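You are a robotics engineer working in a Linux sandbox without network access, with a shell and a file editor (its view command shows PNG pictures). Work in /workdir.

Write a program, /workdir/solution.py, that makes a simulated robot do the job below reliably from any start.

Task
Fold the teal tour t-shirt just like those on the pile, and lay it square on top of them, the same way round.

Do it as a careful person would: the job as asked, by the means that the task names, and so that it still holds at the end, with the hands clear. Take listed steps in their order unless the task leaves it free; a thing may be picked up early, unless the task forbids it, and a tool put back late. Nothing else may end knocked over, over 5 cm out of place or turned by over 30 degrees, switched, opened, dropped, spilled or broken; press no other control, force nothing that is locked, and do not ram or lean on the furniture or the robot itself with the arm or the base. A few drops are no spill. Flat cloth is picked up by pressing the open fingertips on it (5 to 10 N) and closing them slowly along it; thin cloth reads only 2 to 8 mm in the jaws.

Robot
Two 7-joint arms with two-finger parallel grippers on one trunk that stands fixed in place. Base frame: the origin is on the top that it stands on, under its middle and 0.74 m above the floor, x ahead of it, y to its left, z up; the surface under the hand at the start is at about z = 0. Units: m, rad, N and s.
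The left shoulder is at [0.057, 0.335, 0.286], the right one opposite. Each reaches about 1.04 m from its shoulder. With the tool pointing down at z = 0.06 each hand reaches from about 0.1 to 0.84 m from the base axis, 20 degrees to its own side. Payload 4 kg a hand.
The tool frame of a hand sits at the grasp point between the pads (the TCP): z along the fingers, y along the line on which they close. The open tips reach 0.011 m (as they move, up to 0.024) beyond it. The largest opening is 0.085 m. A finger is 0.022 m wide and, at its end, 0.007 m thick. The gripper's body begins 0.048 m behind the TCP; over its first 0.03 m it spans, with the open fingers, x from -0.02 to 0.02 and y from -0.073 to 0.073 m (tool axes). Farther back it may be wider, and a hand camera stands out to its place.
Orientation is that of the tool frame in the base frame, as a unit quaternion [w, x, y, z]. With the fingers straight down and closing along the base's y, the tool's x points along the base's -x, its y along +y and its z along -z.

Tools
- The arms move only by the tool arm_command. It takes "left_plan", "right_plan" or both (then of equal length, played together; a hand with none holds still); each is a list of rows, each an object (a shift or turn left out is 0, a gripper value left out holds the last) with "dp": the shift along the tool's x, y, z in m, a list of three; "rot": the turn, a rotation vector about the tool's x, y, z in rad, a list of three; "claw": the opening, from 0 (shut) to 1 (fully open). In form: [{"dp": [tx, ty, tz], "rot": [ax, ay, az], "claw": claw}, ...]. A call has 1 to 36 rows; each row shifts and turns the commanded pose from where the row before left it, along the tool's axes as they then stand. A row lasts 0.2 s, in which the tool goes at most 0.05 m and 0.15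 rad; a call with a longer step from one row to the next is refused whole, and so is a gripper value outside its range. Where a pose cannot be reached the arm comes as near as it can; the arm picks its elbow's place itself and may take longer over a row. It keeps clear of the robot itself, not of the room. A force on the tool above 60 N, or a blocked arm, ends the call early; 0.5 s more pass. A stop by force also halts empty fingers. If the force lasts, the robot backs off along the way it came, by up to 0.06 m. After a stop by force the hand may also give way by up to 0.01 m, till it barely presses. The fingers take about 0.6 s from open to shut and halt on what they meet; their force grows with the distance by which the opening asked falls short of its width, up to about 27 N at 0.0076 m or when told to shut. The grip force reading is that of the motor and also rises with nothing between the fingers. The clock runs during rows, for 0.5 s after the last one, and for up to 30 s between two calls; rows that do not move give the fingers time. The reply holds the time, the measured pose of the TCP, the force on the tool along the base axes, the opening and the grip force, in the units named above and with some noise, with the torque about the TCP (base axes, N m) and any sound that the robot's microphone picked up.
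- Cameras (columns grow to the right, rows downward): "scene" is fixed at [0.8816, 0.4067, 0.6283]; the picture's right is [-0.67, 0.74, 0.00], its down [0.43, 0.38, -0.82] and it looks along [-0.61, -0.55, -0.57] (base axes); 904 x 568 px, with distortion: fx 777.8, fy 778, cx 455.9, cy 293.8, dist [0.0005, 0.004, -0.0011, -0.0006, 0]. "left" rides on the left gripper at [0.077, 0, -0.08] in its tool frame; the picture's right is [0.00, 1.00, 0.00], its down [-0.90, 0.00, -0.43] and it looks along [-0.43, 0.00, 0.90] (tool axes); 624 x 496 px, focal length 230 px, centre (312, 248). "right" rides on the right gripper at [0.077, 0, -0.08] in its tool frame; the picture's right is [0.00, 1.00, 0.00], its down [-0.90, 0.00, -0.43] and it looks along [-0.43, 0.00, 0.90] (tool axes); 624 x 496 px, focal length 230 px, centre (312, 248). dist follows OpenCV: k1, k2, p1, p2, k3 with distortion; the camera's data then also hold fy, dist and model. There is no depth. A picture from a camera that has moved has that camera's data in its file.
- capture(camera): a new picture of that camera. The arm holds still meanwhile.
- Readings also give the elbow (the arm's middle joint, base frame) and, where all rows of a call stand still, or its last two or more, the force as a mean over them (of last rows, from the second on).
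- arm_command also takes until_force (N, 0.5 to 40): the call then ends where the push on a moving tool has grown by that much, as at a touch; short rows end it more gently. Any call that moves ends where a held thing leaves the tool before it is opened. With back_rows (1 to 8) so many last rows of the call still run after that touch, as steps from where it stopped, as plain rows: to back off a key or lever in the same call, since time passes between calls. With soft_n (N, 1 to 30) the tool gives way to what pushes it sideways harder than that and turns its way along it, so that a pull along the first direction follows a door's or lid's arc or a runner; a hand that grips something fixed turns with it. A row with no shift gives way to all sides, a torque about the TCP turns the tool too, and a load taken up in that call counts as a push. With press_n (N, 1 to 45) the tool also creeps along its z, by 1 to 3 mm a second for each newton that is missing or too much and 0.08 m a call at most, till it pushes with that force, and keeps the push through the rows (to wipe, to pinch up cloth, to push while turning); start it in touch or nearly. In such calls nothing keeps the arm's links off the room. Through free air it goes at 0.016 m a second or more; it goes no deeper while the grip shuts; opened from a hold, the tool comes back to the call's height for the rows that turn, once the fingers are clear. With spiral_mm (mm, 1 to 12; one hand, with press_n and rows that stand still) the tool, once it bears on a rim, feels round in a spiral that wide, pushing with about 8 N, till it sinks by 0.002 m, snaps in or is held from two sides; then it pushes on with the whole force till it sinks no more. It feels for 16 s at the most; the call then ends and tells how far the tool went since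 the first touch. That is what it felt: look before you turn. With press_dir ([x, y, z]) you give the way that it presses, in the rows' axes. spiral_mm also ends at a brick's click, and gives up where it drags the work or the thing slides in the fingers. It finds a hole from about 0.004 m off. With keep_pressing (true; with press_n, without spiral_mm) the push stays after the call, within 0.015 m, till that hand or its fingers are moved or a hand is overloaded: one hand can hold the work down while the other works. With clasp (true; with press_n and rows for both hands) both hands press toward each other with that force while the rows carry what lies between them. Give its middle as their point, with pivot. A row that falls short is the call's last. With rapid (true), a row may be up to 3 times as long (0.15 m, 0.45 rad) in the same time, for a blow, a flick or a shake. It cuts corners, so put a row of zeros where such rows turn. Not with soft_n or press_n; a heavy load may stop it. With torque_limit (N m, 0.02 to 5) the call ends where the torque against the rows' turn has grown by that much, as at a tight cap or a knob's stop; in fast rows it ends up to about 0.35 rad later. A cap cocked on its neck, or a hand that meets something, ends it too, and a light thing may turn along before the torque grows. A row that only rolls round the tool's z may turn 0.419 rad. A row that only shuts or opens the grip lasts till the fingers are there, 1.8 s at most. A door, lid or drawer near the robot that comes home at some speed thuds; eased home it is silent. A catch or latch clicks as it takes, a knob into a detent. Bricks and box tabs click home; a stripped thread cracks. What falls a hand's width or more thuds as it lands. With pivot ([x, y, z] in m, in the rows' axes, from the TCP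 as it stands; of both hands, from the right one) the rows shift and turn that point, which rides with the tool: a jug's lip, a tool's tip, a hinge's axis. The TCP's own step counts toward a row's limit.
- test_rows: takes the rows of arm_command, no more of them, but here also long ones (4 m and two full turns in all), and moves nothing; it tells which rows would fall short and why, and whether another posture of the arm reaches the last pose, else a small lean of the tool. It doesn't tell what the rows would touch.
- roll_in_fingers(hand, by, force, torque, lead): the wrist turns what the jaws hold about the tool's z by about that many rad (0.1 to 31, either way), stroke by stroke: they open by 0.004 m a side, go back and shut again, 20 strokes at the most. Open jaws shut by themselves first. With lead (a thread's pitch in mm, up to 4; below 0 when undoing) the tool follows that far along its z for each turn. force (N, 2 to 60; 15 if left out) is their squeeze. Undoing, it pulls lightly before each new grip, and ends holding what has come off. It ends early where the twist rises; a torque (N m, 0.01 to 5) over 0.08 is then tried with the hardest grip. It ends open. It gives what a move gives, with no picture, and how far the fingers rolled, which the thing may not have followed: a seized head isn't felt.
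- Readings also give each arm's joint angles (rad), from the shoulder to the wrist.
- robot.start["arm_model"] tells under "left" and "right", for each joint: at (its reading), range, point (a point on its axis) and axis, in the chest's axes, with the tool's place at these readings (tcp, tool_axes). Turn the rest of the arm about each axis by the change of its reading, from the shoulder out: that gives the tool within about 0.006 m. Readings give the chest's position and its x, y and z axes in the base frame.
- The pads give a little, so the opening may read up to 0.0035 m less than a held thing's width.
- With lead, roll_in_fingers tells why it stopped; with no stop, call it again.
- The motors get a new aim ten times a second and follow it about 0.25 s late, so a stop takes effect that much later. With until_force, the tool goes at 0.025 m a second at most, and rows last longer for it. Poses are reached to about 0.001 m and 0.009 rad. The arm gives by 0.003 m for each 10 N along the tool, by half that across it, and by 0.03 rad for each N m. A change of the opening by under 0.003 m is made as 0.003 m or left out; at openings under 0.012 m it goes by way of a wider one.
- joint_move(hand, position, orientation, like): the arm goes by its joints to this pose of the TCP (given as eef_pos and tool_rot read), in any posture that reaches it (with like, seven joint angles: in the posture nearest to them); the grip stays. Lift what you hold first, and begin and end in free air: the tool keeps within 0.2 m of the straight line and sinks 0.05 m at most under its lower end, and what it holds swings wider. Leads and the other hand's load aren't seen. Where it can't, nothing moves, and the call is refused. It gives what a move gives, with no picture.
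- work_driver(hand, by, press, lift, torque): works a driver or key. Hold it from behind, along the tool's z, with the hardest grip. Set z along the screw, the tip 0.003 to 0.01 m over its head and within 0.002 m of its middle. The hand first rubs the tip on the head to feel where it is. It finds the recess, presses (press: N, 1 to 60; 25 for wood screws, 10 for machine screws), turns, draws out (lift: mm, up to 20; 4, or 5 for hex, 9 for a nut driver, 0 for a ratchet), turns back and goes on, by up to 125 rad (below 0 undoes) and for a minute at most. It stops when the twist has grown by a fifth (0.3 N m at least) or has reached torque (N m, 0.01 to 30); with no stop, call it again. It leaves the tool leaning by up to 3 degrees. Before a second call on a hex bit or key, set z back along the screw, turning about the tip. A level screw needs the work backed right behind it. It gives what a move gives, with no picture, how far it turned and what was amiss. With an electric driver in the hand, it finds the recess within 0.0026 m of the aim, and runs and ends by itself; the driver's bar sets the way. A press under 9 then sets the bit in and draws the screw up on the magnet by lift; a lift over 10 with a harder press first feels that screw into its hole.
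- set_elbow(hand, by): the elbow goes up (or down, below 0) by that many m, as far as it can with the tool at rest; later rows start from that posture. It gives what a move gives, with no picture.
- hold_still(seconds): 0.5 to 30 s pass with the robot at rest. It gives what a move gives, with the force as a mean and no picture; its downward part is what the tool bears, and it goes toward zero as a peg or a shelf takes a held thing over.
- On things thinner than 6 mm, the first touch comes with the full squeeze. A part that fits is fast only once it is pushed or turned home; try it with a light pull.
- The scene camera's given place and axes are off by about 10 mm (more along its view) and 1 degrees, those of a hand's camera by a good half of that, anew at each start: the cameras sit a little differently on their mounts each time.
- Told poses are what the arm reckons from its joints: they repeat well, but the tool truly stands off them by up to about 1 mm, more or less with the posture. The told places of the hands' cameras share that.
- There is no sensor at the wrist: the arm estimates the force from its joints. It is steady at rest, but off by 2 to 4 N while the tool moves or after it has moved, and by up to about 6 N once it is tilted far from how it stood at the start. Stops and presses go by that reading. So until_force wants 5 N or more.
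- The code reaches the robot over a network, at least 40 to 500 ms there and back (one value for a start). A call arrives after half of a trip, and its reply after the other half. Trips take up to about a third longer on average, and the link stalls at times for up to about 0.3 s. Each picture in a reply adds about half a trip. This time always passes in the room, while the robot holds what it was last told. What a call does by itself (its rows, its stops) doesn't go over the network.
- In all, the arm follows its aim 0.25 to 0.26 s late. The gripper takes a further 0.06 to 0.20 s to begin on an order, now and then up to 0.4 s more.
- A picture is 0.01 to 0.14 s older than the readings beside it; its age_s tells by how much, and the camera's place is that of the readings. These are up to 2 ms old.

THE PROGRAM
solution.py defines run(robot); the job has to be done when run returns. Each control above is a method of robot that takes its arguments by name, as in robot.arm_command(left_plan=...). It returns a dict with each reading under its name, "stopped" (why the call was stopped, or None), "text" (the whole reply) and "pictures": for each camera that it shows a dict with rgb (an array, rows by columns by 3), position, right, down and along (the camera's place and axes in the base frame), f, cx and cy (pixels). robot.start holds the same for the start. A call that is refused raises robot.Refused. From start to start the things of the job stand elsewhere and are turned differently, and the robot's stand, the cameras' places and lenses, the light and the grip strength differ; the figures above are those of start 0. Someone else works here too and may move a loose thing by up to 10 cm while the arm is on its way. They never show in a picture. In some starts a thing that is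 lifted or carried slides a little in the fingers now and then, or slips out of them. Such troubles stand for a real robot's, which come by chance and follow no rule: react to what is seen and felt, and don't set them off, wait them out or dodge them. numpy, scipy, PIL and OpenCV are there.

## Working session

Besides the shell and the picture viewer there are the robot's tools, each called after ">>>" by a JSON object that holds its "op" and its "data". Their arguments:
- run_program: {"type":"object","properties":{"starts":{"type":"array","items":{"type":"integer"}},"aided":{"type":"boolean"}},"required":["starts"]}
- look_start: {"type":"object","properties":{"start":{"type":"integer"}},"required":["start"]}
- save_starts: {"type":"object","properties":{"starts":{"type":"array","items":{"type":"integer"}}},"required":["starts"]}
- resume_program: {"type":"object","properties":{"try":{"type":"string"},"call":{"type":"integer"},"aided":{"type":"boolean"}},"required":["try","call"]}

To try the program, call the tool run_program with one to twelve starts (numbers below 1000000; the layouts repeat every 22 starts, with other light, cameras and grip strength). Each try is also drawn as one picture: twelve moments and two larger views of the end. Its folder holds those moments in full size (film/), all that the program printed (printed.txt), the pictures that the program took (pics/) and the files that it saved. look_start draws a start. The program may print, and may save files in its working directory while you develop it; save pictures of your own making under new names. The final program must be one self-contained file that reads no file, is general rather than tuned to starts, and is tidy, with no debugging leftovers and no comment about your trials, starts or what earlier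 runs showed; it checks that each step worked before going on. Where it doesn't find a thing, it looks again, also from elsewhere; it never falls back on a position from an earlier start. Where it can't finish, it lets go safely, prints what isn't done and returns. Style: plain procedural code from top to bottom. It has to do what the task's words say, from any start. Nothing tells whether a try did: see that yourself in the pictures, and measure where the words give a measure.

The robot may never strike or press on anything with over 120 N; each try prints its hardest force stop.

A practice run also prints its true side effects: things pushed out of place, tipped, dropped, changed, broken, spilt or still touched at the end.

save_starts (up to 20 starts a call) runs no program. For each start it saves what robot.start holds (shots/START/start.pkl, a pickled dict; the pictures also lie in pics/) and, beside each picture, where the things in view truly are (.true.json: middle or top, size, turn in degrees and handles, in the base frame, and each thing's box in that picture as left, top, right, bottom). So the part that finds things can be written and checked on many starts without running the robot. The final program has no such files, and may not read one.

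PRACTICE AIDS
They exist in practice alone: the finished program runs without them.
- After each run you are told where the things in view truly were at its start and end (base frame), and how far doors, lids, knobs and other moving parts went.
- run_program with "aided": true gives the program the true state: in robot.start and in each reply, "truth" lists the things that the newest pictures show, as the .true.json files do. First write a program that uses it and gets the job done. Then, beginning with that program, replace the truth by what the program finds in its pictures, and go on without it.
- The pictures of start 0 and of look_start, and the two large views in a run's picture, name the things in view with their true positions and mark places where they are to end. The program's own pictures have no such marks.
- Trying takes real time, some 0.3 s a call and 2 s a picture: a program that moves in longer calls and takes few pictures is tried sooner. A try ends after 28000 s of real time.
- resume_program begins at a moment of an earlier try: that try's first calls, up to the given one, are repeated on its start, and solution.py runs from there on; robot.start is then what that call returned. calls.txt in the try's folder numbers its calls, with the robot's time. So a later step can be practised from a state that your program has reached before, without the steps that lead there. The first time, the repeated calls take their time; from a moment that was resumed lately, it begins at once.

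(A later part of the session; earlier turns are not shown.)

View /workdir/pics/s.png

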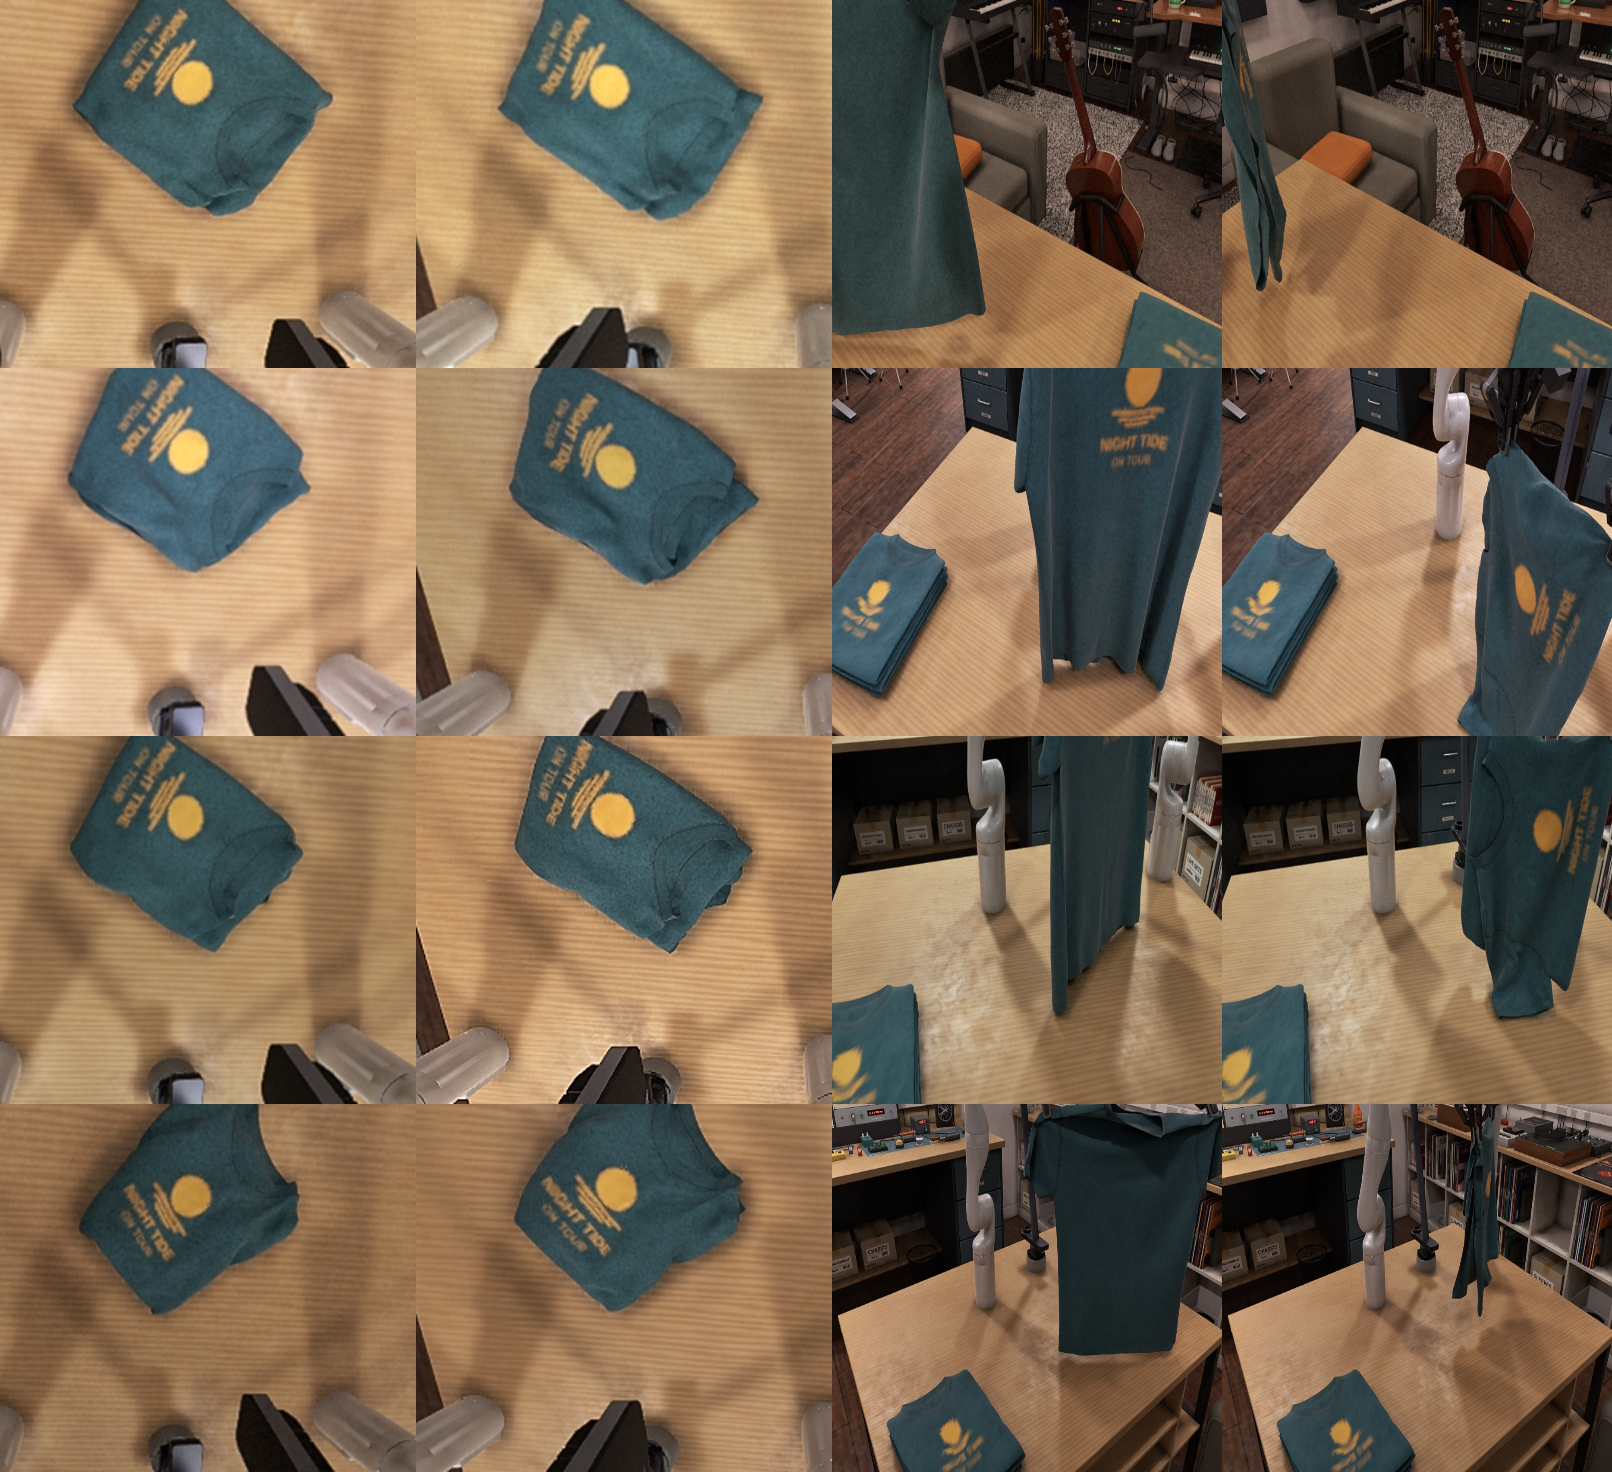

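```bash
cd /workdir; ls; ls dev; wc -l dev/*.py; cat dev/lib3.py
```

```text
dev
pics
runs
shots
solution.py
start0
cal.pkl
cal.py
col.py
colr.py
e1.py
e2.py
e3.py
e4.py
e5.py
e6.py
e7.py
fit.py
fit2.py
kin.py
lay.py
lib0.py
lib1.py
lib2.py
lib3.py
mock5.py
mockrun.py
ortho.py
sheet.py
tab.py
tab2.py
tops.py
v1.py
vis3.py
world.pkl
   42 dev/cal.py
   39 dev/col.py
   18 dev/colr.py
   15 dev/e1.py
   56 dev/e2.py
   30 dev/e3.py
   15 dev/e4.py
  106 dev/e5.py
   33 dev/e6.py
  117 dev/e7.py
   41 dev/fit.py
   44 dev/fit2.py
   73 dev/kin.py
   14 dev/lay.py
   43 dev/lib0.py
   63 dev/lib1.py
  139 dev/lib2.py
  236 dev/lib3.py
   46 dev/mock5.py
   21 dev/mockrun.py
   33 dev/ortho.py
   12 dev/sheet.py
   17 dev/tab.py
   31 dev/tab2.py
   12 dev/tops.py
   15 dev/v1.py
   16 dev/vis3.py
 1327 total
import time, pickle, itertools
import numpy as np, cv2
from scipy import ndimage as ndi
from scipy.optimize import least_squares
from scipy.spatial.transform import Rotation as Rot
HANDS=("left","right")
SH={'left':np.array([0.06,0.33]),'right':np.array([0.06,-0.33])}
SIDE={'left':1,'right':-1}
OTHER={'left':'right','right':'left'}
TIP=0.024
S={}
class Dropped(Exception): pass
def log(*a):
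    with open('log.txt','a') as f: print(*a,file=f)
def rv(v): return Rot.from_rotvec(v).as_matrix()
def unit(v): v=np.array(v,float); return v/max(np.linalg.norm(v),1e-9)
def perp(v): return np.array([-v[1],v[0]])
def ang(v): return np.arctan2(v[1],v[0])
def vec(a): return np.array([np.cos(a),np.sin(a)])
def wrap(a,p=2*np.pi): return (a+p/2)%p-p/2
def azim(h,p): return ang(np.array(p[:2])-SH[h])
def aim(h,p,yaw,pitch=None):
    a=azim(h,p); r=np.linalg.norm(np.array(p[:2])-SH[h])
    if pitch is None:
        t=np.linspace(-0.6,1.7,231); wr=r-0.334*np.sin(t); wz=p[2]+0.334*np.cos(t)-0.286; d=np.hypot(wr,wz)
        e=np.arccos(np.clip((0.3143**2+d*d-0.4208**2)/(2*0.3143*d),-1,1))
        q6=np.arctan2(wz,wr)-e+np.pi/2-t
        c=0.02*abs(t)+np.maximum(d-0.705,0)+np.maximum(0.27-d,0)+np.maximum(0.14-wr,0)*0.5+0.2*np.maximum(q6-1.9,0)
        pitch=t[c.argmin()]
    return rv(pitch*np.array([np.sin(a),-np.cos(a),0]))@rv([0,0,yaw])@np.diag([1.0,-1.0,-1.0])
def pose(h):
    r=S['r']; q=r[h+'_tool_rot']; R=Rot.from_quat([q[1],q[2],q[3],q[0]]).as_matrix()
    return np.array(r[h+'_eef_pos'],float)+TIP*R[:,2],R
def tip(h): return pose(h)[0]
def gap(h): return S['r'][h+'_finger_gap']
def begin(robot):
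    S.update(robot=robot,r=robot.start,t0=time.time(),T=None,yaw={'left':0,'right':0},cal={h:np.zeros(6) for h in HANDS},k=0); note(robot.start,'start')
def note(r,tag=''):
    t=[x for x in r.get('truth',[]) if 'teal' in x['name']]
    if t: S['T']=t[0]
    if 'left_eef_pos' in r:
        S['r']=r
        log(tag,'wall %.0f'%(time.time()-S['t0']),'t',r.get('time'),(r.get('stopped') or '')[:70],*['| %s %s F%s g%.4f'%(h[0],np.round(tip(h),3).tolist(),np.round(r[h+'_contact_force']).astype(int).tolist(),r[h+'_finger_gap']) for h in HANDS])
        log('     Q',*[np.round(r[h+'_joint angles'],2).tolist() for h in HANDS])
        if t: log('     T',t[0]['own_corners'],t[0]['neck'],t[0]['lies_open'],t[0]['top_z'])
    return r
def path(*legs,tag='go',rapid=True,**kw):
    """leg: dict(left=(tip,yaw or R,opening,pitch), right=..., n=rows, v=m per row, ease=bool)"""
    hs=[h for h in HANDS if any(h in l for l in legs)]
    cur={h:pose(h) for h in hs}; plans={h:[] for h in hs}; f=3 if rapid else 1
    for l in legs:
        g={}
        for h in hs:
            v=tuple(l.get(h,()))+(None,)*4
            p=cur[h][0] if v[0] is None else np.array(v[0],float)
            if v[1] is not None and np.ndim(v[1])==0: S['yaw'][h]=v[1]
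            R=v[1] if np.ndim(v[1])==2 else cur[h][1] if v[0] is None and v[1] is None else aim(h,p,S['yaw'][h],v[3])
            g[h]=(p,R,v[2])
        w={h:Rot.from_matrix(cur[h][1].T@g[h][1]).as_rotvec() for h in hs}
        k=max([l.get('n',1)]+[int(np.ceil(max(np.linalg.norm(g[h][0]-cur[h][0])/l.get('v',0.045*f),np.linalg.norm(w[h])/(0.145*f)))) for h in hs])
        for h in hs:
            p,R=cur[h]
            for i in range(1,k+1):
                q,Q=cur[h][0]+(g[h][0]-cur[h][0])*i/k,cur[h][1]@rv(w[h]*i/k)
                row={'dp':[float(v) for v in R.T@(q-p-TIP*(Q-R)[:,2])],'rot':[float(v) for v in Rot.from_matrix(R.T@Q).as_rotvec()]}
                if g[h][2] is not None: row['claw']=float(g[h][2]/0.085)
                plans[h].append(row); p,R=q,Q
            cur[h]=(p,R)
    for i in range(0,len(plans[hs[0]]),36):
        r=note(S['robot'].arm_command(**{h+'_plan':plans[h][i:i+36] for h in hs},**({'rapid':True} if rapid else {}),**kw),tag+'/%d'%len(plans[hs[0]][i:i+36]))
        if r['stopped'] and 'left the tool' in r['stopped']: raise Dropped(r['stopped'])
        if r['stopped']: break
    err=max(np.linalg.norm(tip(h)-cur[h][0]) for h in hs)
    if err>0.008 and 'until_force' not in kw and 'press_n' not in kw: log('     ERR %.3f'%err,r['text'][:200])
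    return r
def snap(c):
    r=S['robot'].capture(camera=c); note(r); return r['pictures'][c]
def cam(p,m):
    C=np.stack([p['right'],p['down'],p['along']],1); return p['position']+C@m[:3],C@rv(m[3:])
def features(p):
    g=cv2.createCLAHE(3,(6,6)).apply(cv2.cvtColor(p['rgb'],cv2.COLOR_RGB2GRAY))
    m=np.full(g.shape,255,np.uint8); m[int(p['cy'])+40:]=0
    k,d=cv2.SIFT_create(1500,contrastThreshold=0.02,enable_precise_upscale=True).detectAndCompute(g,m)
    uv=np.array([q.pt for q in k]); return np.c_[(uv-[p['cx']-0.5,p['cy']-0.5])/p['f'],np.ones(len(uv))],d
def calibrate(views):
    F=[features(p) for h,p in views]; pairs=[]
    for i,j in itertools.combinations(range(len(views)),2):
        if np.linalg.norm(np.subtract(views[i][1]['position'],views[j][1]['position']))<0.05: continue
        m=[(a.queryIdx,a.trainIdx) for a,b in cv2.BFMatcher().knnMatch(F[i][1],F[j][1],2) if a.distance<0.75*b.distance]
        if len(m)>3: m=np.array(m); pairs.append([i,j,F[i][0][m[:,0]],F[j][0][m[:,1]]])
    def errs(x):
        c=[cam(p,x[:6] if h=='left' else x[6:]) for h,p in views]; out=[]
        for i,j,a,b in pairs:
            t=c[j][0]-c[i][0]; A=a@c[i][1].T; B=b@c[j][1].T; na=np.cross(t,A); nb=np.cross(B,t)
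            out.append(230*(na*B).sum(1)/np.sqrt(((na@c[j][1])[:,:2]**2).sum(1)+((nb@c[i][1])[:,:2]**2).sum(1)))
        return out
    x=np.zeros(12); sig=np.tile([0.005]*3+[0.01]*3,2)
    for gate,sc in((14,3),(4,1),(1.5,0.4)):
        for q,e in zip(pairs,errs(x)): k=abs(e)<gate; q[2],q[3]=q[2][k],q[3][k]
        x=least_squares(lambda x:np.concatenate(errs(x)+[0.5*x/sig]),x,x_scale=sig,loss='cauchy',f_scale=sc).x
    return {'left':x[:6],'right':x[6:]}
RES=0.0025
GX,GY=np.meshgrid(np.arange(-0.1,1.1,RES),np.arange(-1.0,0.75,RES),indexing='ij')
G0=np.array([-0.1,-1.0]); G=np.stack([GX,GY],-1)
def ortho(h,p,z=0.005):
    o,C=cam(p,S['cal'][h]); d=(np.stack([GX,GY,GX*0+z],-1)-o)@C; w=np.maximum(d[...,2],1e-3)
    u,v=[np.clip(p[c]-0.5+p['f']*d[...,i]/w,-9,2000).astype(np.float32) for i,c in enumerate(('cx','cy'))]
    return cv2.remap(p['rgb'],u,v,cv2.INTER_LINEAR)
def colours(im):
    f=cv2.GaussianBlur(im,(0,0),0.7).astype(float)+1
    ref=np.median(f[S['free']&(f[...,0]>1.25*f[...,2])&(f[...,0]>70)],0); r,g,b=np.moveaxis(np.log(f/ref),-1,0)
    teal=(r-g<-0.42)&(r-b<-0.7)&(g>-1.9); teal=ndi.binary_opening(teal); teal|=ndi.binary_dilation(teal,iterations=2)&(r-b<-0.4)&(r-g<-0.22)
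    gold=(g-b>0.2)&(r-b>0.2)&(g>-0.15)
    return teal,gold,(abs(r-b)<0.4)&(abs(r-g)<0.2)&(g>-1.1)&~gold
def cloth(ims):
    c=[colours(im) for im in ims]; teal,gold,wood=[np.any([k[i] for k in c],0) for i in range(3)]
    m=ndi.binary_opening((teal|gold)&~wood&S['free']); lab,n=ndi.label(m)
    m=lab==1+np.bincount(lab[teal],minlength=n+1)[1:].argmax()
    m=ndi.binary_fill_holes(m|ndi.binary_closing(m,iterations=3)); ink=m&ndi.binary_erosion(m,iterations=2)&(np.mean([k[0] for k in c],0)<0.01)&(gold|wood)
    return m,ink
def draw(im,name,marks=()):
    v=im.copy(); px=lambda P:(int((P[1]-G0[1])/RES+0.5),int((P[0]-G0[0])/RES+0.5))
    for P in S['T']['own_corners']+[S['T']['neck']]: cv2.circle(v,px(P),2,(255,0,0),-1)
    for P in marks: cv2.circle(v,px(P),3,(255,255,255),1)
    S['k']+=1; cv2.imwrite('top%02d_%s.png'%(S['k'],name),v[60:380,170:590][::-1,::-1,::-1])
def look(name,hs=HANDS,at=None):
    at=at or {h:[0.36,-0.05+SIDE[h]*0.2,0.5] for h in HANDS}
    path({h:(np.r_[tip(h)[:2],max(0.17,tip(h)[2])],S['yaw'][h],0.085) for h in hs},tag='up')
    travel({h:(np.array(at[h]),0,aim(h,at[h],0,0.15)) for h in hs})
    pics={h:snap(h) for h in hs}; ims=[ortho(h,pics[h]) for h in hs]; S['mask'],S['ink']=cloth(ims); S['im']=ims[-1]; S['pts']=G[S['mask']]
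    pickle.dump(dict(pics=pics,cal=S['cal'],T=S['T'],tips={h:tip(h) for h in HANDS}),open('look%02d_%s.pkl'%(S['k']+1,name),'wb'))
def survey():
    views=[(h,S['r']['pictures'][h]) for h in HANDS]
    for x,y,z,yaw,pitch in((0.45,0.22,0.38,1.5,0.1),(0.5,0.17,0.3,-0.9,0.2),(0.3,0.24,0.6,0,0.45),(0.42,0.2,0.52,0,0.2)):
        at={h:np.array([x,SIDE[h]*y-0.05,z]) for h in HANDS}
        travel({h:(at[h],-SIDE[h]*yaw,aim(h,at[h],-SIDE[h]*yaw,pitch)) for h in HANDS}); views+=[(h,snap(h)) for h in HANDS]
    S['cal']=calibrate(views); log('cal',S['cal']); return views
NECK_U=np.linspace(-0.07,0.07,15); NECK=np.c_[NECK_U,0.021*(1-(abs(NECK_U)/0.077)**2.6)]
RUN=np.arange(0.008,0.14,0.012)
def find_collar(mask,near=None):
    sd=(ndi.distance_transform_edt(~mask)-ndi.distance_transform_edt(mask)); sd=ndi.gaussian_filter(sd-0.5*np.sign(sd),0.8)*RES
    at=lambda P: ndi.map_coordinates(sd,np.moveaxis((P-G0)/RES,-1,0),order=1,mode='nearest')
    c=max(cv2.findContours(mask.astype(np.uint8),cv2.RETR_EXTERNAL,cv2.CHAIN_APPROX_NONE)[0],key=len)[:,0,::-1]*RES+G0
    def misfit(x):
        x=np.atleast_2d(x); d=np.stack([np.cos(x[:,2]),np.sin(x[:,2])],-1)[:,None]; l=np.stack([-d[...,1],d[...,0]],-1); o=x[:,None,:2]
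        parts=[o+NECK[:,:1]*x[:,5,None,None]*l+NECK[:,1:]*d]
        for s,a in ((1,x[:,3]),(-1,x[:,4])):
            a=a[:,None,None]; parts.append(o+s*(0.077*x[:,5,None,None]+RUN[:,None]*np.cos(a))*l+RUN[:,None]*np.sin(a)*d)
        e=at(np.concatenate(parts,1)); inside=at(o+np.array([-0.05,0,0.05])[:,None]*l+0.07*d)
        return np.c_[e*np.r_[np.full(15,1.5),np.tile(np.linspace(1,0.5,len(RUN)),2)],np.maximum(inside+0.03,0),0.02*(x[:,3:5]-0.47),0.08*(x[:,5]-1)]
    i=np.arange(len(c)); X=[]
    for k in range(46,74,4):
        a,b=c,c[(i+k)%len(c)]; ok=abs(np.linalg.norm(a-b,axis=1)-0.155)<0.012; t=np.arctan2(*(b-a).T[::-1])
        for s in (1,-1): X.append(np.c_[(a+b)/2,t+s*np.pi/2,np.tile([0.47,0.47,1],(len(c),1))][ok])
    X=np.vstack(X); s=(np.minimum(abs(misfit(X)),0.012)**2).sum(1); out=[]
    if near is not None: s+=np.maximum(np.linalg.norm(X[:,:2]-near,axis=1)-0.05,0)
    for _ in range(1 if near is not None else 4):
        x=X[s.argmin()]; s[np.linalg.norm(X[:,:2]-x[:2],axis=1)<0.03]=9
        r=least_squares(lambda x:misfit(x)[0],x,loss='soft_l1',f_scale=0.004,x_scale=[.01,.01,.1,.1,.1,.1],max_nfev=25); out.append((np.sqrt(np.mean(r.fun**2)),r.x))
    return min(out,key=lambda t:t[0])
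def find_print(im,mask):
    inner=ndi.binary_erosion(mask,iterations=3); red=im[...,0].astype(float); base=np.median(red[inner])
    w=np.clip((red-base*1.5)/(np.percentile(red[inner],99.3)-base*1.5+1e-6),0,1)*inner*(im[...,0]>0.9*im[...,2])
    disc=np.hypot(*np.mgrid[-12:13,-12:13])<=11; s=cv2.filter2D(w,-1,disc/disc.sum())
    if s.max()<0.6: return None
    c=G[np.unravel_index(s.argmax(),s.shape)]
    for _ in range(3): k=(np.linalg.norm(G-c,axis=-1)<0.034)&(w>0.5); c=G[k].mean(0)
    r=np.linalg.norm(G-c,axis=-1); k=(r>0.04)&(r<0.135)&(w>0.1)
    if w[k].sum()<40: return None
    P=G[k]-c; a=ang(w[k]@P); A=a+np.radians(np.arange(-10,10.1,0.5))
    sharp=[(ndi.gaussian_filter1d(np.histogram(P@vec(t),140,(0,0.14),weights=w[k])[0],2)**2).sum() for t in A]
    a=(a+A[np.argmax(sharp)])/2
    return c-0.172*vec(a),vec(a)
def ext(g): return 0.024-(0.057-np.sqrt(0.057**2-(g/2-0.0063)**2))
def pinch(spots,w=0.04,z0=0.0,turn={},least=0.002):
    """spots: hand -> (xy, closing direction)"""
    R={}; P={}; close=len(spots)==2 and np.linalg.norm(spots['left'][0]-spots['right'][0])<0.3
    for h,(p,c) in spots.items():
        a0=azim(h,p); p=np.array([p[0],p[1],z0]); a=a0+wrap(ang(c)+np.pi/2-a0+turn.get(h,0)/2,np.pi)-turn.get(h,0)/2
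        Q=aim(h,p,a)
        S['yaw'][h]=a; R[h]=Q; P[h]=p+[0,0,abs(Q[2,1])*w/2+abs(Q[2,0])*0.008]
    at=lambda h,g,dz: P[h]+R[h][:,2]*(TIP-ext(g))+[0,0,dz]
    hs=list(spots)
    for attempt in range(3):
        if not attempt: travel({h:(at(h,w,0.15),S['yaw'][h],R[h]) for h in hs})
        path({**{h:(at(h,w,0.03),R[h],w) for h in hs},'n':2},{**{h:(at(h,w,0.012),R[h]) for h in hs},'n':1+2*attempt},tag='over')
        n=4 if attempt else 7
        path({**{h:(at(h,w,-0.001*attempt),R[h]) for h in hs},'n':2},*[{h:(at(h,w*(1-i/n),0.001*i/n-0.001*attempt),R[h]@rv([0,0,0 if attempt else 0.015*(-1)**i]),w*(1-i/n)) for h in hs} for i in range(1,n+1)],{'n':1},rapid=False,tag='pinch')
        hs=[h for h in hs if gap(h)<least]
        if not hs: return True
        w=0.05
    return False
def let_go(hs,w=0.04,back=None):
    b=np.r_[back if back is not None else [0,0],0]
    path({h:(tip(h)+[0,0,0.002],pose(h)[1],w) for h in hs},{**{h:(tip(h)+[0,0,0.006],pose(h)[1]) for h in hs},'n':2},{**{h:(tip(h)+[0,0,0.05]+b,pose(h)[1]) for h in hs},'n':2},tag='open')
def smooth(n): u=np.arange(1,n+1)/n; return u-np.sin(2*np.pi*u)/(2*np.pi)
def dip(h,anchor,d,L,run=0.36,drag=False):
    p=tip(h); a=np.r_[anchor,L+0.06]; d=np.r_[d,0]; y0=S['yaw'][h]; top=np.r_[p[:2],0.4]
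    path({h:(top,),'v':0.08},*[{h:(top+(a-top)*[u,u,min(1,1.8*u)],y0+(azim(h,a)-y0)*u)} for u in smooth(13)],tag='raise')
    if drag: return path(*[{h:(a+s*d-[0,0,z],),'v':0.05} for s,z in((0.03,0.05),(0.11,0.15),(0.34,0.2),(0.48,0.33))],tag='dip')
    path({h:(a+0.03*d-[0,0,0.05],),'v':0.04},{h:(a+0.12*d-[0,0,0.12],),'v':0.05},{h:(a+run*d-[0,0,run+0.02],),'v':0.06},tag='dip')
def line(c,a,w,z,dy,y0):
    return {h:(np.r_[c+SIDE[h]*w/2*vec(a),z],y0[h]+dy[h]) for h in HANDS}
def hands():
    A,B=tip('left'),tip('right'); return (A+B)[:2]/2,ang(A-B),np.linalg.norm((A-B)[:2]),(A+B)[2]/2
def hoist(n,z,peel,w1=None):
    c,a,w,z0=hands(); y0=dict(S['yaw']); zero={h:0 for h in HANDS}; w1=w1 or w
    path(*[line(c+n*peel*u,a,w+(w1-w)*min(1,2*u),z0+(z-z0)*u,zero,y0) for u in smooth(max(6,int(z/0.055)))],tag='hoist')
def stretch(most,force=6):
    c,a,w,z=hands()
    path({**{h:(tip(h)+np.r_[SIDE[h]*vec(a)*most/2,0],pose(h)[1]) for h in HANDS},'v':0.02},rapid=False,until_force=force,tag='stretch')
    log('     WIDTH %.3f'%hands()[2]); return hands()[2]-0.008
def lay(end,a1,n,C,W=None,lead=0.0,w1=None,z1=0.012,twist=None,drag=0.02,shots=False):
    c,a,w,z=hands(); y0=dict(S['yaw']); da=wrap(a1-a); w1=w1 or w; dy={h:da+(twist or {}).get(h,0) for h in HANDS}
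    s0=C+drag if W is None else 2*W+0.012-C
    pts=[(s0+0.01,C+0.01),(s0-0.05,C-0.04),(0.01,z1+0.012),(0,z1)] if W is None else [(s0-lead-0.01,C+lead+0.01),(W+0.015,C-(W+0.015-s0)),(0.01,z1+0.012),(0,z1)]
    c1=end+n*pts[0][0]; zt=pts[0][1]+0.03
    path(*[line(c+(c1-c)*u,a+da*u,w+(w1-w)*u,z+(zt-z)*u,{h:dy[h]*u for h in HANDS},y0) for u in smooth(14)],tag='carry')
    if shots: [snap(k) for k in('left','right','scene')]
    path(*[{**line(end+n*s,a+da,w1,zz,dy,y0),'v':0.042} for s,zz in pts],tag='lay')
    let_go(HANDS,back=-0.02*n)
def posture(h,p,R,yaw):
    w=np.array(p)-0.334*R[:,2]-np.r_[SH[h],0.286]; a=ang(w); r=np.hypot(*w[:2]); d=np.clip(np.hypot(r,w[2]),0.25,0.73)
    q2=np.arctan2(r,w[2])-np.arccos((0.4208**2+d*d-0.3143**2)/(2*0.4208*d)); q4=np.pi-np.arccos((0.4208**2+0.3143**2-d*d)/(2*0.4208*0.3143))
    return [float(v) for v in(-SIDE[h]*a,q2,0,q4,0,np.pi-q2-q4-np.arctan2(R[:2,2]@vec(a),-R[2,2]),-SIDE[h]*wrap(yaw-a))]
def jump(h,p,yaw,pitch=None,R=None):
    R=aim(h,p,yaw,pitch) if R is None else R; q=Rot.from_matrix(R).as_quat(); like=posture(h,p,R,yaw)
    try: note(S['robot'].joint_move(hand=h,position=[float(v) for v in p-TIP*R[:,2]],orientation=[float(q[3]),*map(float,q[:3])],like=like),'jump'); log('     L',np.round(like,2).tolist())
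    except S['robot'].Refused as e: log('REFUSED',h,p,yaw,str(e)[:300]); return False
    S['yaw'][h]=yaw; return True

def travel(goals):
    todo=list(goals)
    for _ in range(2): todo=[h for h in todo if not jump(h,goals[h][0],goals[h][1],R=goals[h][2])]
    if todo: path({h:(goals[h][0],goals[h][2]) for h in todo},tag='travel')
    for h in todo: S['yaw'][h]=goals[h][1]
```

```bash
cd /workdir; cat dev/e7.py
```

```text
KEYS=[0.6924,0.0092,0.9463,0.9639,1.2625,0.9462,1.1002,0.9063,1.0212,1.2683,1.1127,0.8299]
MID=np.array([0.46,0.0])
def corner(i): return np.array((S['T']['own_corners']+[S['T']['neck']])[i][:2])
def tip_spot(t,inset=0.02):
    pts=S['pts']; d=unit(pts[np.linalg.norm(pts-t,axis=1)<0.06].mean(0)-t); return t+inset*d,perp(d)
def far_end(h,anchor):
    look('end',[h],{h:[anchor[0]-0.1,anchor[1]+SIDE[h]*0.06,0.36]}); pts=S['pts']; o=tip(OTHER[h])[:2]
    pts=pts[(pts-o)@unit(anchor-o)>0]; s=tip_spot(pts[np.linalg.norm(pts-o,axis=1).argmax()]); draw(S['im'],'end',[s[0]]); return s
def at(F,u,v): return F[0]+u*perp(F[1])+v*F[1]
def frame(name):
    look(name); e,x=find_collar(S['mask'],corner(4)); P=find_print(S['im'],S['mask']); C=(x[:2],vec(x[2])); S['collar']=(e,x)
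    F=P if P is not None and (e>0.003 or name!='diag') else C
    if P is not None and e<0.003 and np.linalg.norm(P[0]-C[0])<0.02: F=((P[0]+C[0])/2,unit(P[1]+C[1]))
    U,V=(S['pts']-F[0])@perp(F[1]),(S['pts']-F[0])@F[1]; S['UV']=U,V; S['face']=P is not None
    log('  FRAME',name,'rms %.4f'%e,np.round(x,3).tolist(),'print',P and (np.round(P[0],3).tolist(),round(ang(P[1]),3)),'u %.3f %.3f v %.3f %.3f'%(U.min(),U.max(),V.min(),V.max()),'truth',[np.round([(corner(i)-F[0])@perp(F[1]),(corner(i)-F[0])@F[1]],3).tolist() for i in range(5)],S['T']['top_z'])
    draw(S['im'],name,[at(F,u,v) for u,v in((0.077,0),(-0.077,0),(0.14,0.034),(-0.14,0.034),(0.14,0.36),(-0.14,0.36))]); return F
def grab(a,b,opts,n,turn=None,**kw):
    """returns target hand-line angle and body direction"""
    cost=lambda p,q:np.linalg.norm(p-SH['left'])+np.linalg.norm(q-SH['right'])
    if cost(a[0],b[0])>cost(b[0],a[0]): a,b=b,a
    a0=ang(a[0]-b[0]); a1=min(np.radians(opts),key=lambda t:abs(wrap(t-a0))); da=wrap(a1-a0)
    tw={h:turn*np.sign(perp(SIDE[h]*vec(a0))@-n) for h in HANDS} if turn else {h:0 for h in HANDS}; S['twist']=tw
    if not pinch({'left':a,'right':b},turn={h:da+tw[h] for h in HANDS},**kw): log('  PINCH FAILED')
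    if time.time()-S['t0']>3400: raise TimeoutError
    return a1,perp(vec(a1))*np.sign(perp(vec(a0))@n)
def shoulder(s,u,inset=0.02):
    x=S['collar'][1]; d=vec(x[2]); a=x[3 if s>0 else 4]; run=(u-0.077)/np.cos(0.47); t=s*perp(d)*np.cos(a)+d*np.sin(a); i=d*np.cos(a)-s*perp(d)*np.sin(a)
    return x[:2]+s*0.077*x[5]*perp(d)+run*t+inset*i,i
def diag_lay():
    path({h:(np.r_[tip(h)[:2],0.2],) for h in HANDS}|{'v':0.07},tag='level')
    w=hands()[2]; hoist(np.zeros(2),0.5,0,max(w,0.62)); w=stretch(0.2)
    T=S['T']['own_corners']; D={h:[np.linalg.norm(np.array(q)-tip(h)) for q in T] for h in HANDS}; k=min(((0,2),(1,3),(2,0),(3,1)),key=lambda k:D['left'][k[0]]+D['right'][k[1]]); S['held']=k
    n=np.array([-1.0,0]) if k[0] in(1,2) else np.array([1.0,0]); log('  HELD',k,round(D['left'][k[0]],3),round(D['right'][k[1]],3))
    lay(np.array([0.66 if n[0]<0 else 0.27,-0.06]),np.pi/2,n,0.43,w1=w)
def hang(h,L,drag=False):
    o=OTHER[h]; y=0.18 if h=='right' else -0.3
    if tip(o)[2]<0.4 or SIDE[o]*tip(o)[1]<0.45: path({o:(tip(o)+[0,0,0.005],None,0.06)},{o:(tip(o)+[0,0,0.01],),'n':2},{o:([0.3,SIDE[o]*0.6,0.45],0)},tag='park')
    dip(h,[0.45,y-SIDE[h]*0.1*drag],[0,SIDE[h]],L,drag=drag)
    if not pinch({o:far_end(o,np.array([0.45,y]))},0.045): raise Dropped('no pinch')
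def one(spot):
    h='left' if spot[0][1]>0.05 else 'right'
    if not pinch({h:spot},0.045): raise Dropped('no pinch')
    return h
def unfold(first,drag):
    look('heap'); N=corner(4); d=unit(np.array(S['T']['centre'][:2])-N); pts=S['pts']
    h=one((N+0.015*d,perp(d)) if first else tip_spot(pts[np.linalg.norm(pts-pts.mean(0),axis=1).argmax()]))
    hang(h,0.64 if first else 0.72); hang(OTHER[h],0.74,drag); diag_lay()
    for _ in range(3):
        F=frame('diag')
        if S['collar'][0]<0.004 and np.linalg.norm(S['collar'][1][:2]-corner(4))<0.04 and min(S['collar'][1][3:5])>0.2: return F
        pts=S['pts']; u=corner(5-max(S['held'])); hang(one(tip_spot(pts[np.linalg.norm(pts-u,axis=1).argmin()])),0.76,True); diag_lay()
    raise Dropped('no collar')
def length(u):
    U,V=S['UV']; return np.percentile(V[abs(U-u)<0.012],99.5)
def half(F,u=0.19,twist=None,L=0.36):
    p,q=shoulder(1,u,0.016),shoulder(-1,u,0.016); w=np.linalg.norm(p[0]-q[0]); v=0.066+(u-0.206)*0.55+0.014
    a,n=grab(p,q,[55,125],F[1],turn=twist); hoist(F[1],0.68,0.2,w-0.02); w=stretch(0.08,5)
    lay(MID-0.1*n,a,n,0.65-v,L-v-0.012,w1=w,twist=S['twist'],shots=True); return frame('half')
def full(F):
    a,n=grab(shoulder(1,0.19),shoulder(-1,0.19),[25,155],F[1]); hoist(F[1],0.68,0.2,0.35); w=stretch(0.06,5)
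    lay(MID-0.24*n,a,n,0.57,w1=w); return frame('full')
def side(F,W=None):
    U,V=S['UV']; k=(V+0.5*abs(U)).argmax(); s=np.sign(U[k]); p=shoulder(s,0.195)[0],perp(F[1]); q=tip_spot(S['pts'][k])[0],perp(F[1])
    n0=perp(unit(q[0]-p[0])); n0*=np.sign(n0@(S['pts'].mean(0)-p[0]))
    a,n=grab(p,q,[90],n0); hoist(n0,0.6,0.15,0.54); w=stretch(0.1)
    if W: lay(MID-0.17*n,a,n,0.42,W,lead=0.13,w1=w)
    else: lay(MID-(0.25 if n[0]>0 else 0.29)*n,a,n,0.5,w1=w)
    return frame('side')
def jap(F,v0,v1=None,s=None,z0=0.0,lead=0.13):
    U,V=S['UV']; l=perp(F[1])
    if s is None:
        s=-np.sign(l[0]); room={k:np.percentile(k*U[(V>0.3)],99) for k in(1,-1)}
        if room[s]<0.19 and room[-s]>0.2: s=-s
    S['s']=s; u1=s*0.14
    if v1 is None and length(u1)>0.5: u1=s*(np.percentile(s*U[V>length(u1)-0.06],99.5)-0.093)
    if v1 is None: v1=length(u1)-0.015
    p,q=at(F,s*0.14,v0),at(F,u1,v1); n0=-s*l
    a,n=grab((p,l),(q,l),[72,108] if v1>0.45 else [55,125],n0,z0=z0); hoist(n0,0.53,0.25)
    lay(MID-0.125*n,a,n,0.353,0.265,lead=lead,z1=0.014+z0,shots=True); return frame('jap')
def tuck_v(): return max(0.05,2*length(0)-0.653+0.028)
def across(F,v,u,name,z0=0.004,least=0.004):
    a,n=grab((at(F,u,v),F[1]),(at(F,-u,v),F[1]),[70,110],-F[1],z0=z0,least=least); hoist(-F[1],v+0.06,0.2)
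    lay(MID-0.17*n,a,n,v-0.015,z1=0.02,shots=True); return frame(name)
def by_fold(F): return across(F,length(0)-0.018,0.11,'byfold',0.006)
def by_collar(F):
    v=tuck_v(); a,n=grab((at(F,0.11,v),F[1]),(at(F,-0.11,v),F[1]),[70,110],F[1],z0=0.005,least=0.004); hoist(F[1],0.36,0.18)
    lay(MID-0.11*n,a,n,0.345-v,z1=0.02,shots=True); return frame('bycollar')
def e1(F,u=0.105,v=0.062,twist=None):
    c=perp(F[1]) if twist else F[1]
    a,n=grab((at(F,u,v),c),(at(F,-u,v),c),[70,110],F[1],turn=twist,z0=0 if twist else 0.002); hoist(F[1],0.68,0.25)
    lay(MID-0.11*n,a,n,0.645-v,0.345-v,twist=S['twist'],z1=0.018,shots=True); return frame('e1')
def run(robot):
    begin(robot); v=int(np.argmin(abs(np.array(KEYS)-robot.start['pictures']['scene']['position'][0]))); v=robot.start.get('variant',v); log('variant',v)
    S['free']=(GY>-0.545)&(GX<0.79)&(GY<0.4)&(GX>0.08); survey()
    for attempt in range(3):
        try:
            F=unfold(attempt==0,v%3>0)
            if v in(3,7,11): F=side(F)
            if v in(3,7):
                F=jap(F,0.048); F=across(F,0.365,0.115,'mid',0.002) if v==3 else e1(F); F=by_collar(F) if v==3 else by_fold(F)
            else:
                u,tw,L={0:(0.19,None,0.36),1:(0.19,0.6,0.35),2:(0.15,0.8,0.36),4:(0.19,None,0.35),5:(0.25,None,0.36),6:(0.19,0.6,0.36),8:(0.15,None,0.35),9:(0.25,0.5,0.36),10:(0.205,None,0.36),11:(0.19,None,0.36)}[v]
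                F=half(F,u,tw,L)
                if v in(4,10): F=half(F,u,tw,L)
                F=jap(F,tuck_v(),z0=0.002,lead=0.13 if v%2 else 0.05)
                F=by_collar(F) if v%4<2 else by_fold(F)
                if v in(0,6): F=by_fold(F) if v==0 else by_collar(F)
            break
        except Dropped as e:
            log('DROPPED',e)
            if time.time()-S['t0']>2000: break
            for h in HANDS:
                if gap(h)<0.02 and gap(h)>0.001 and tip(h)[2]>0.1: path({h:([0.45,-0.05,max(0.3,tip(h)[2])],),OTHER[h]:([0.35,-SIDE[h]*0.5,0.4],0,0.06),'v':0.06},{h:([0.45,SIDE[h]*0.12,0.08],),'v':0.07},tag='down')
            path({h:(None,None,0.06) for h in HANDS},{'n':2},tag='free')
        except Exception as e:
            import traceback; log(traceback.format_exc()); print(repr(e)); break
    print('variant',v)
```

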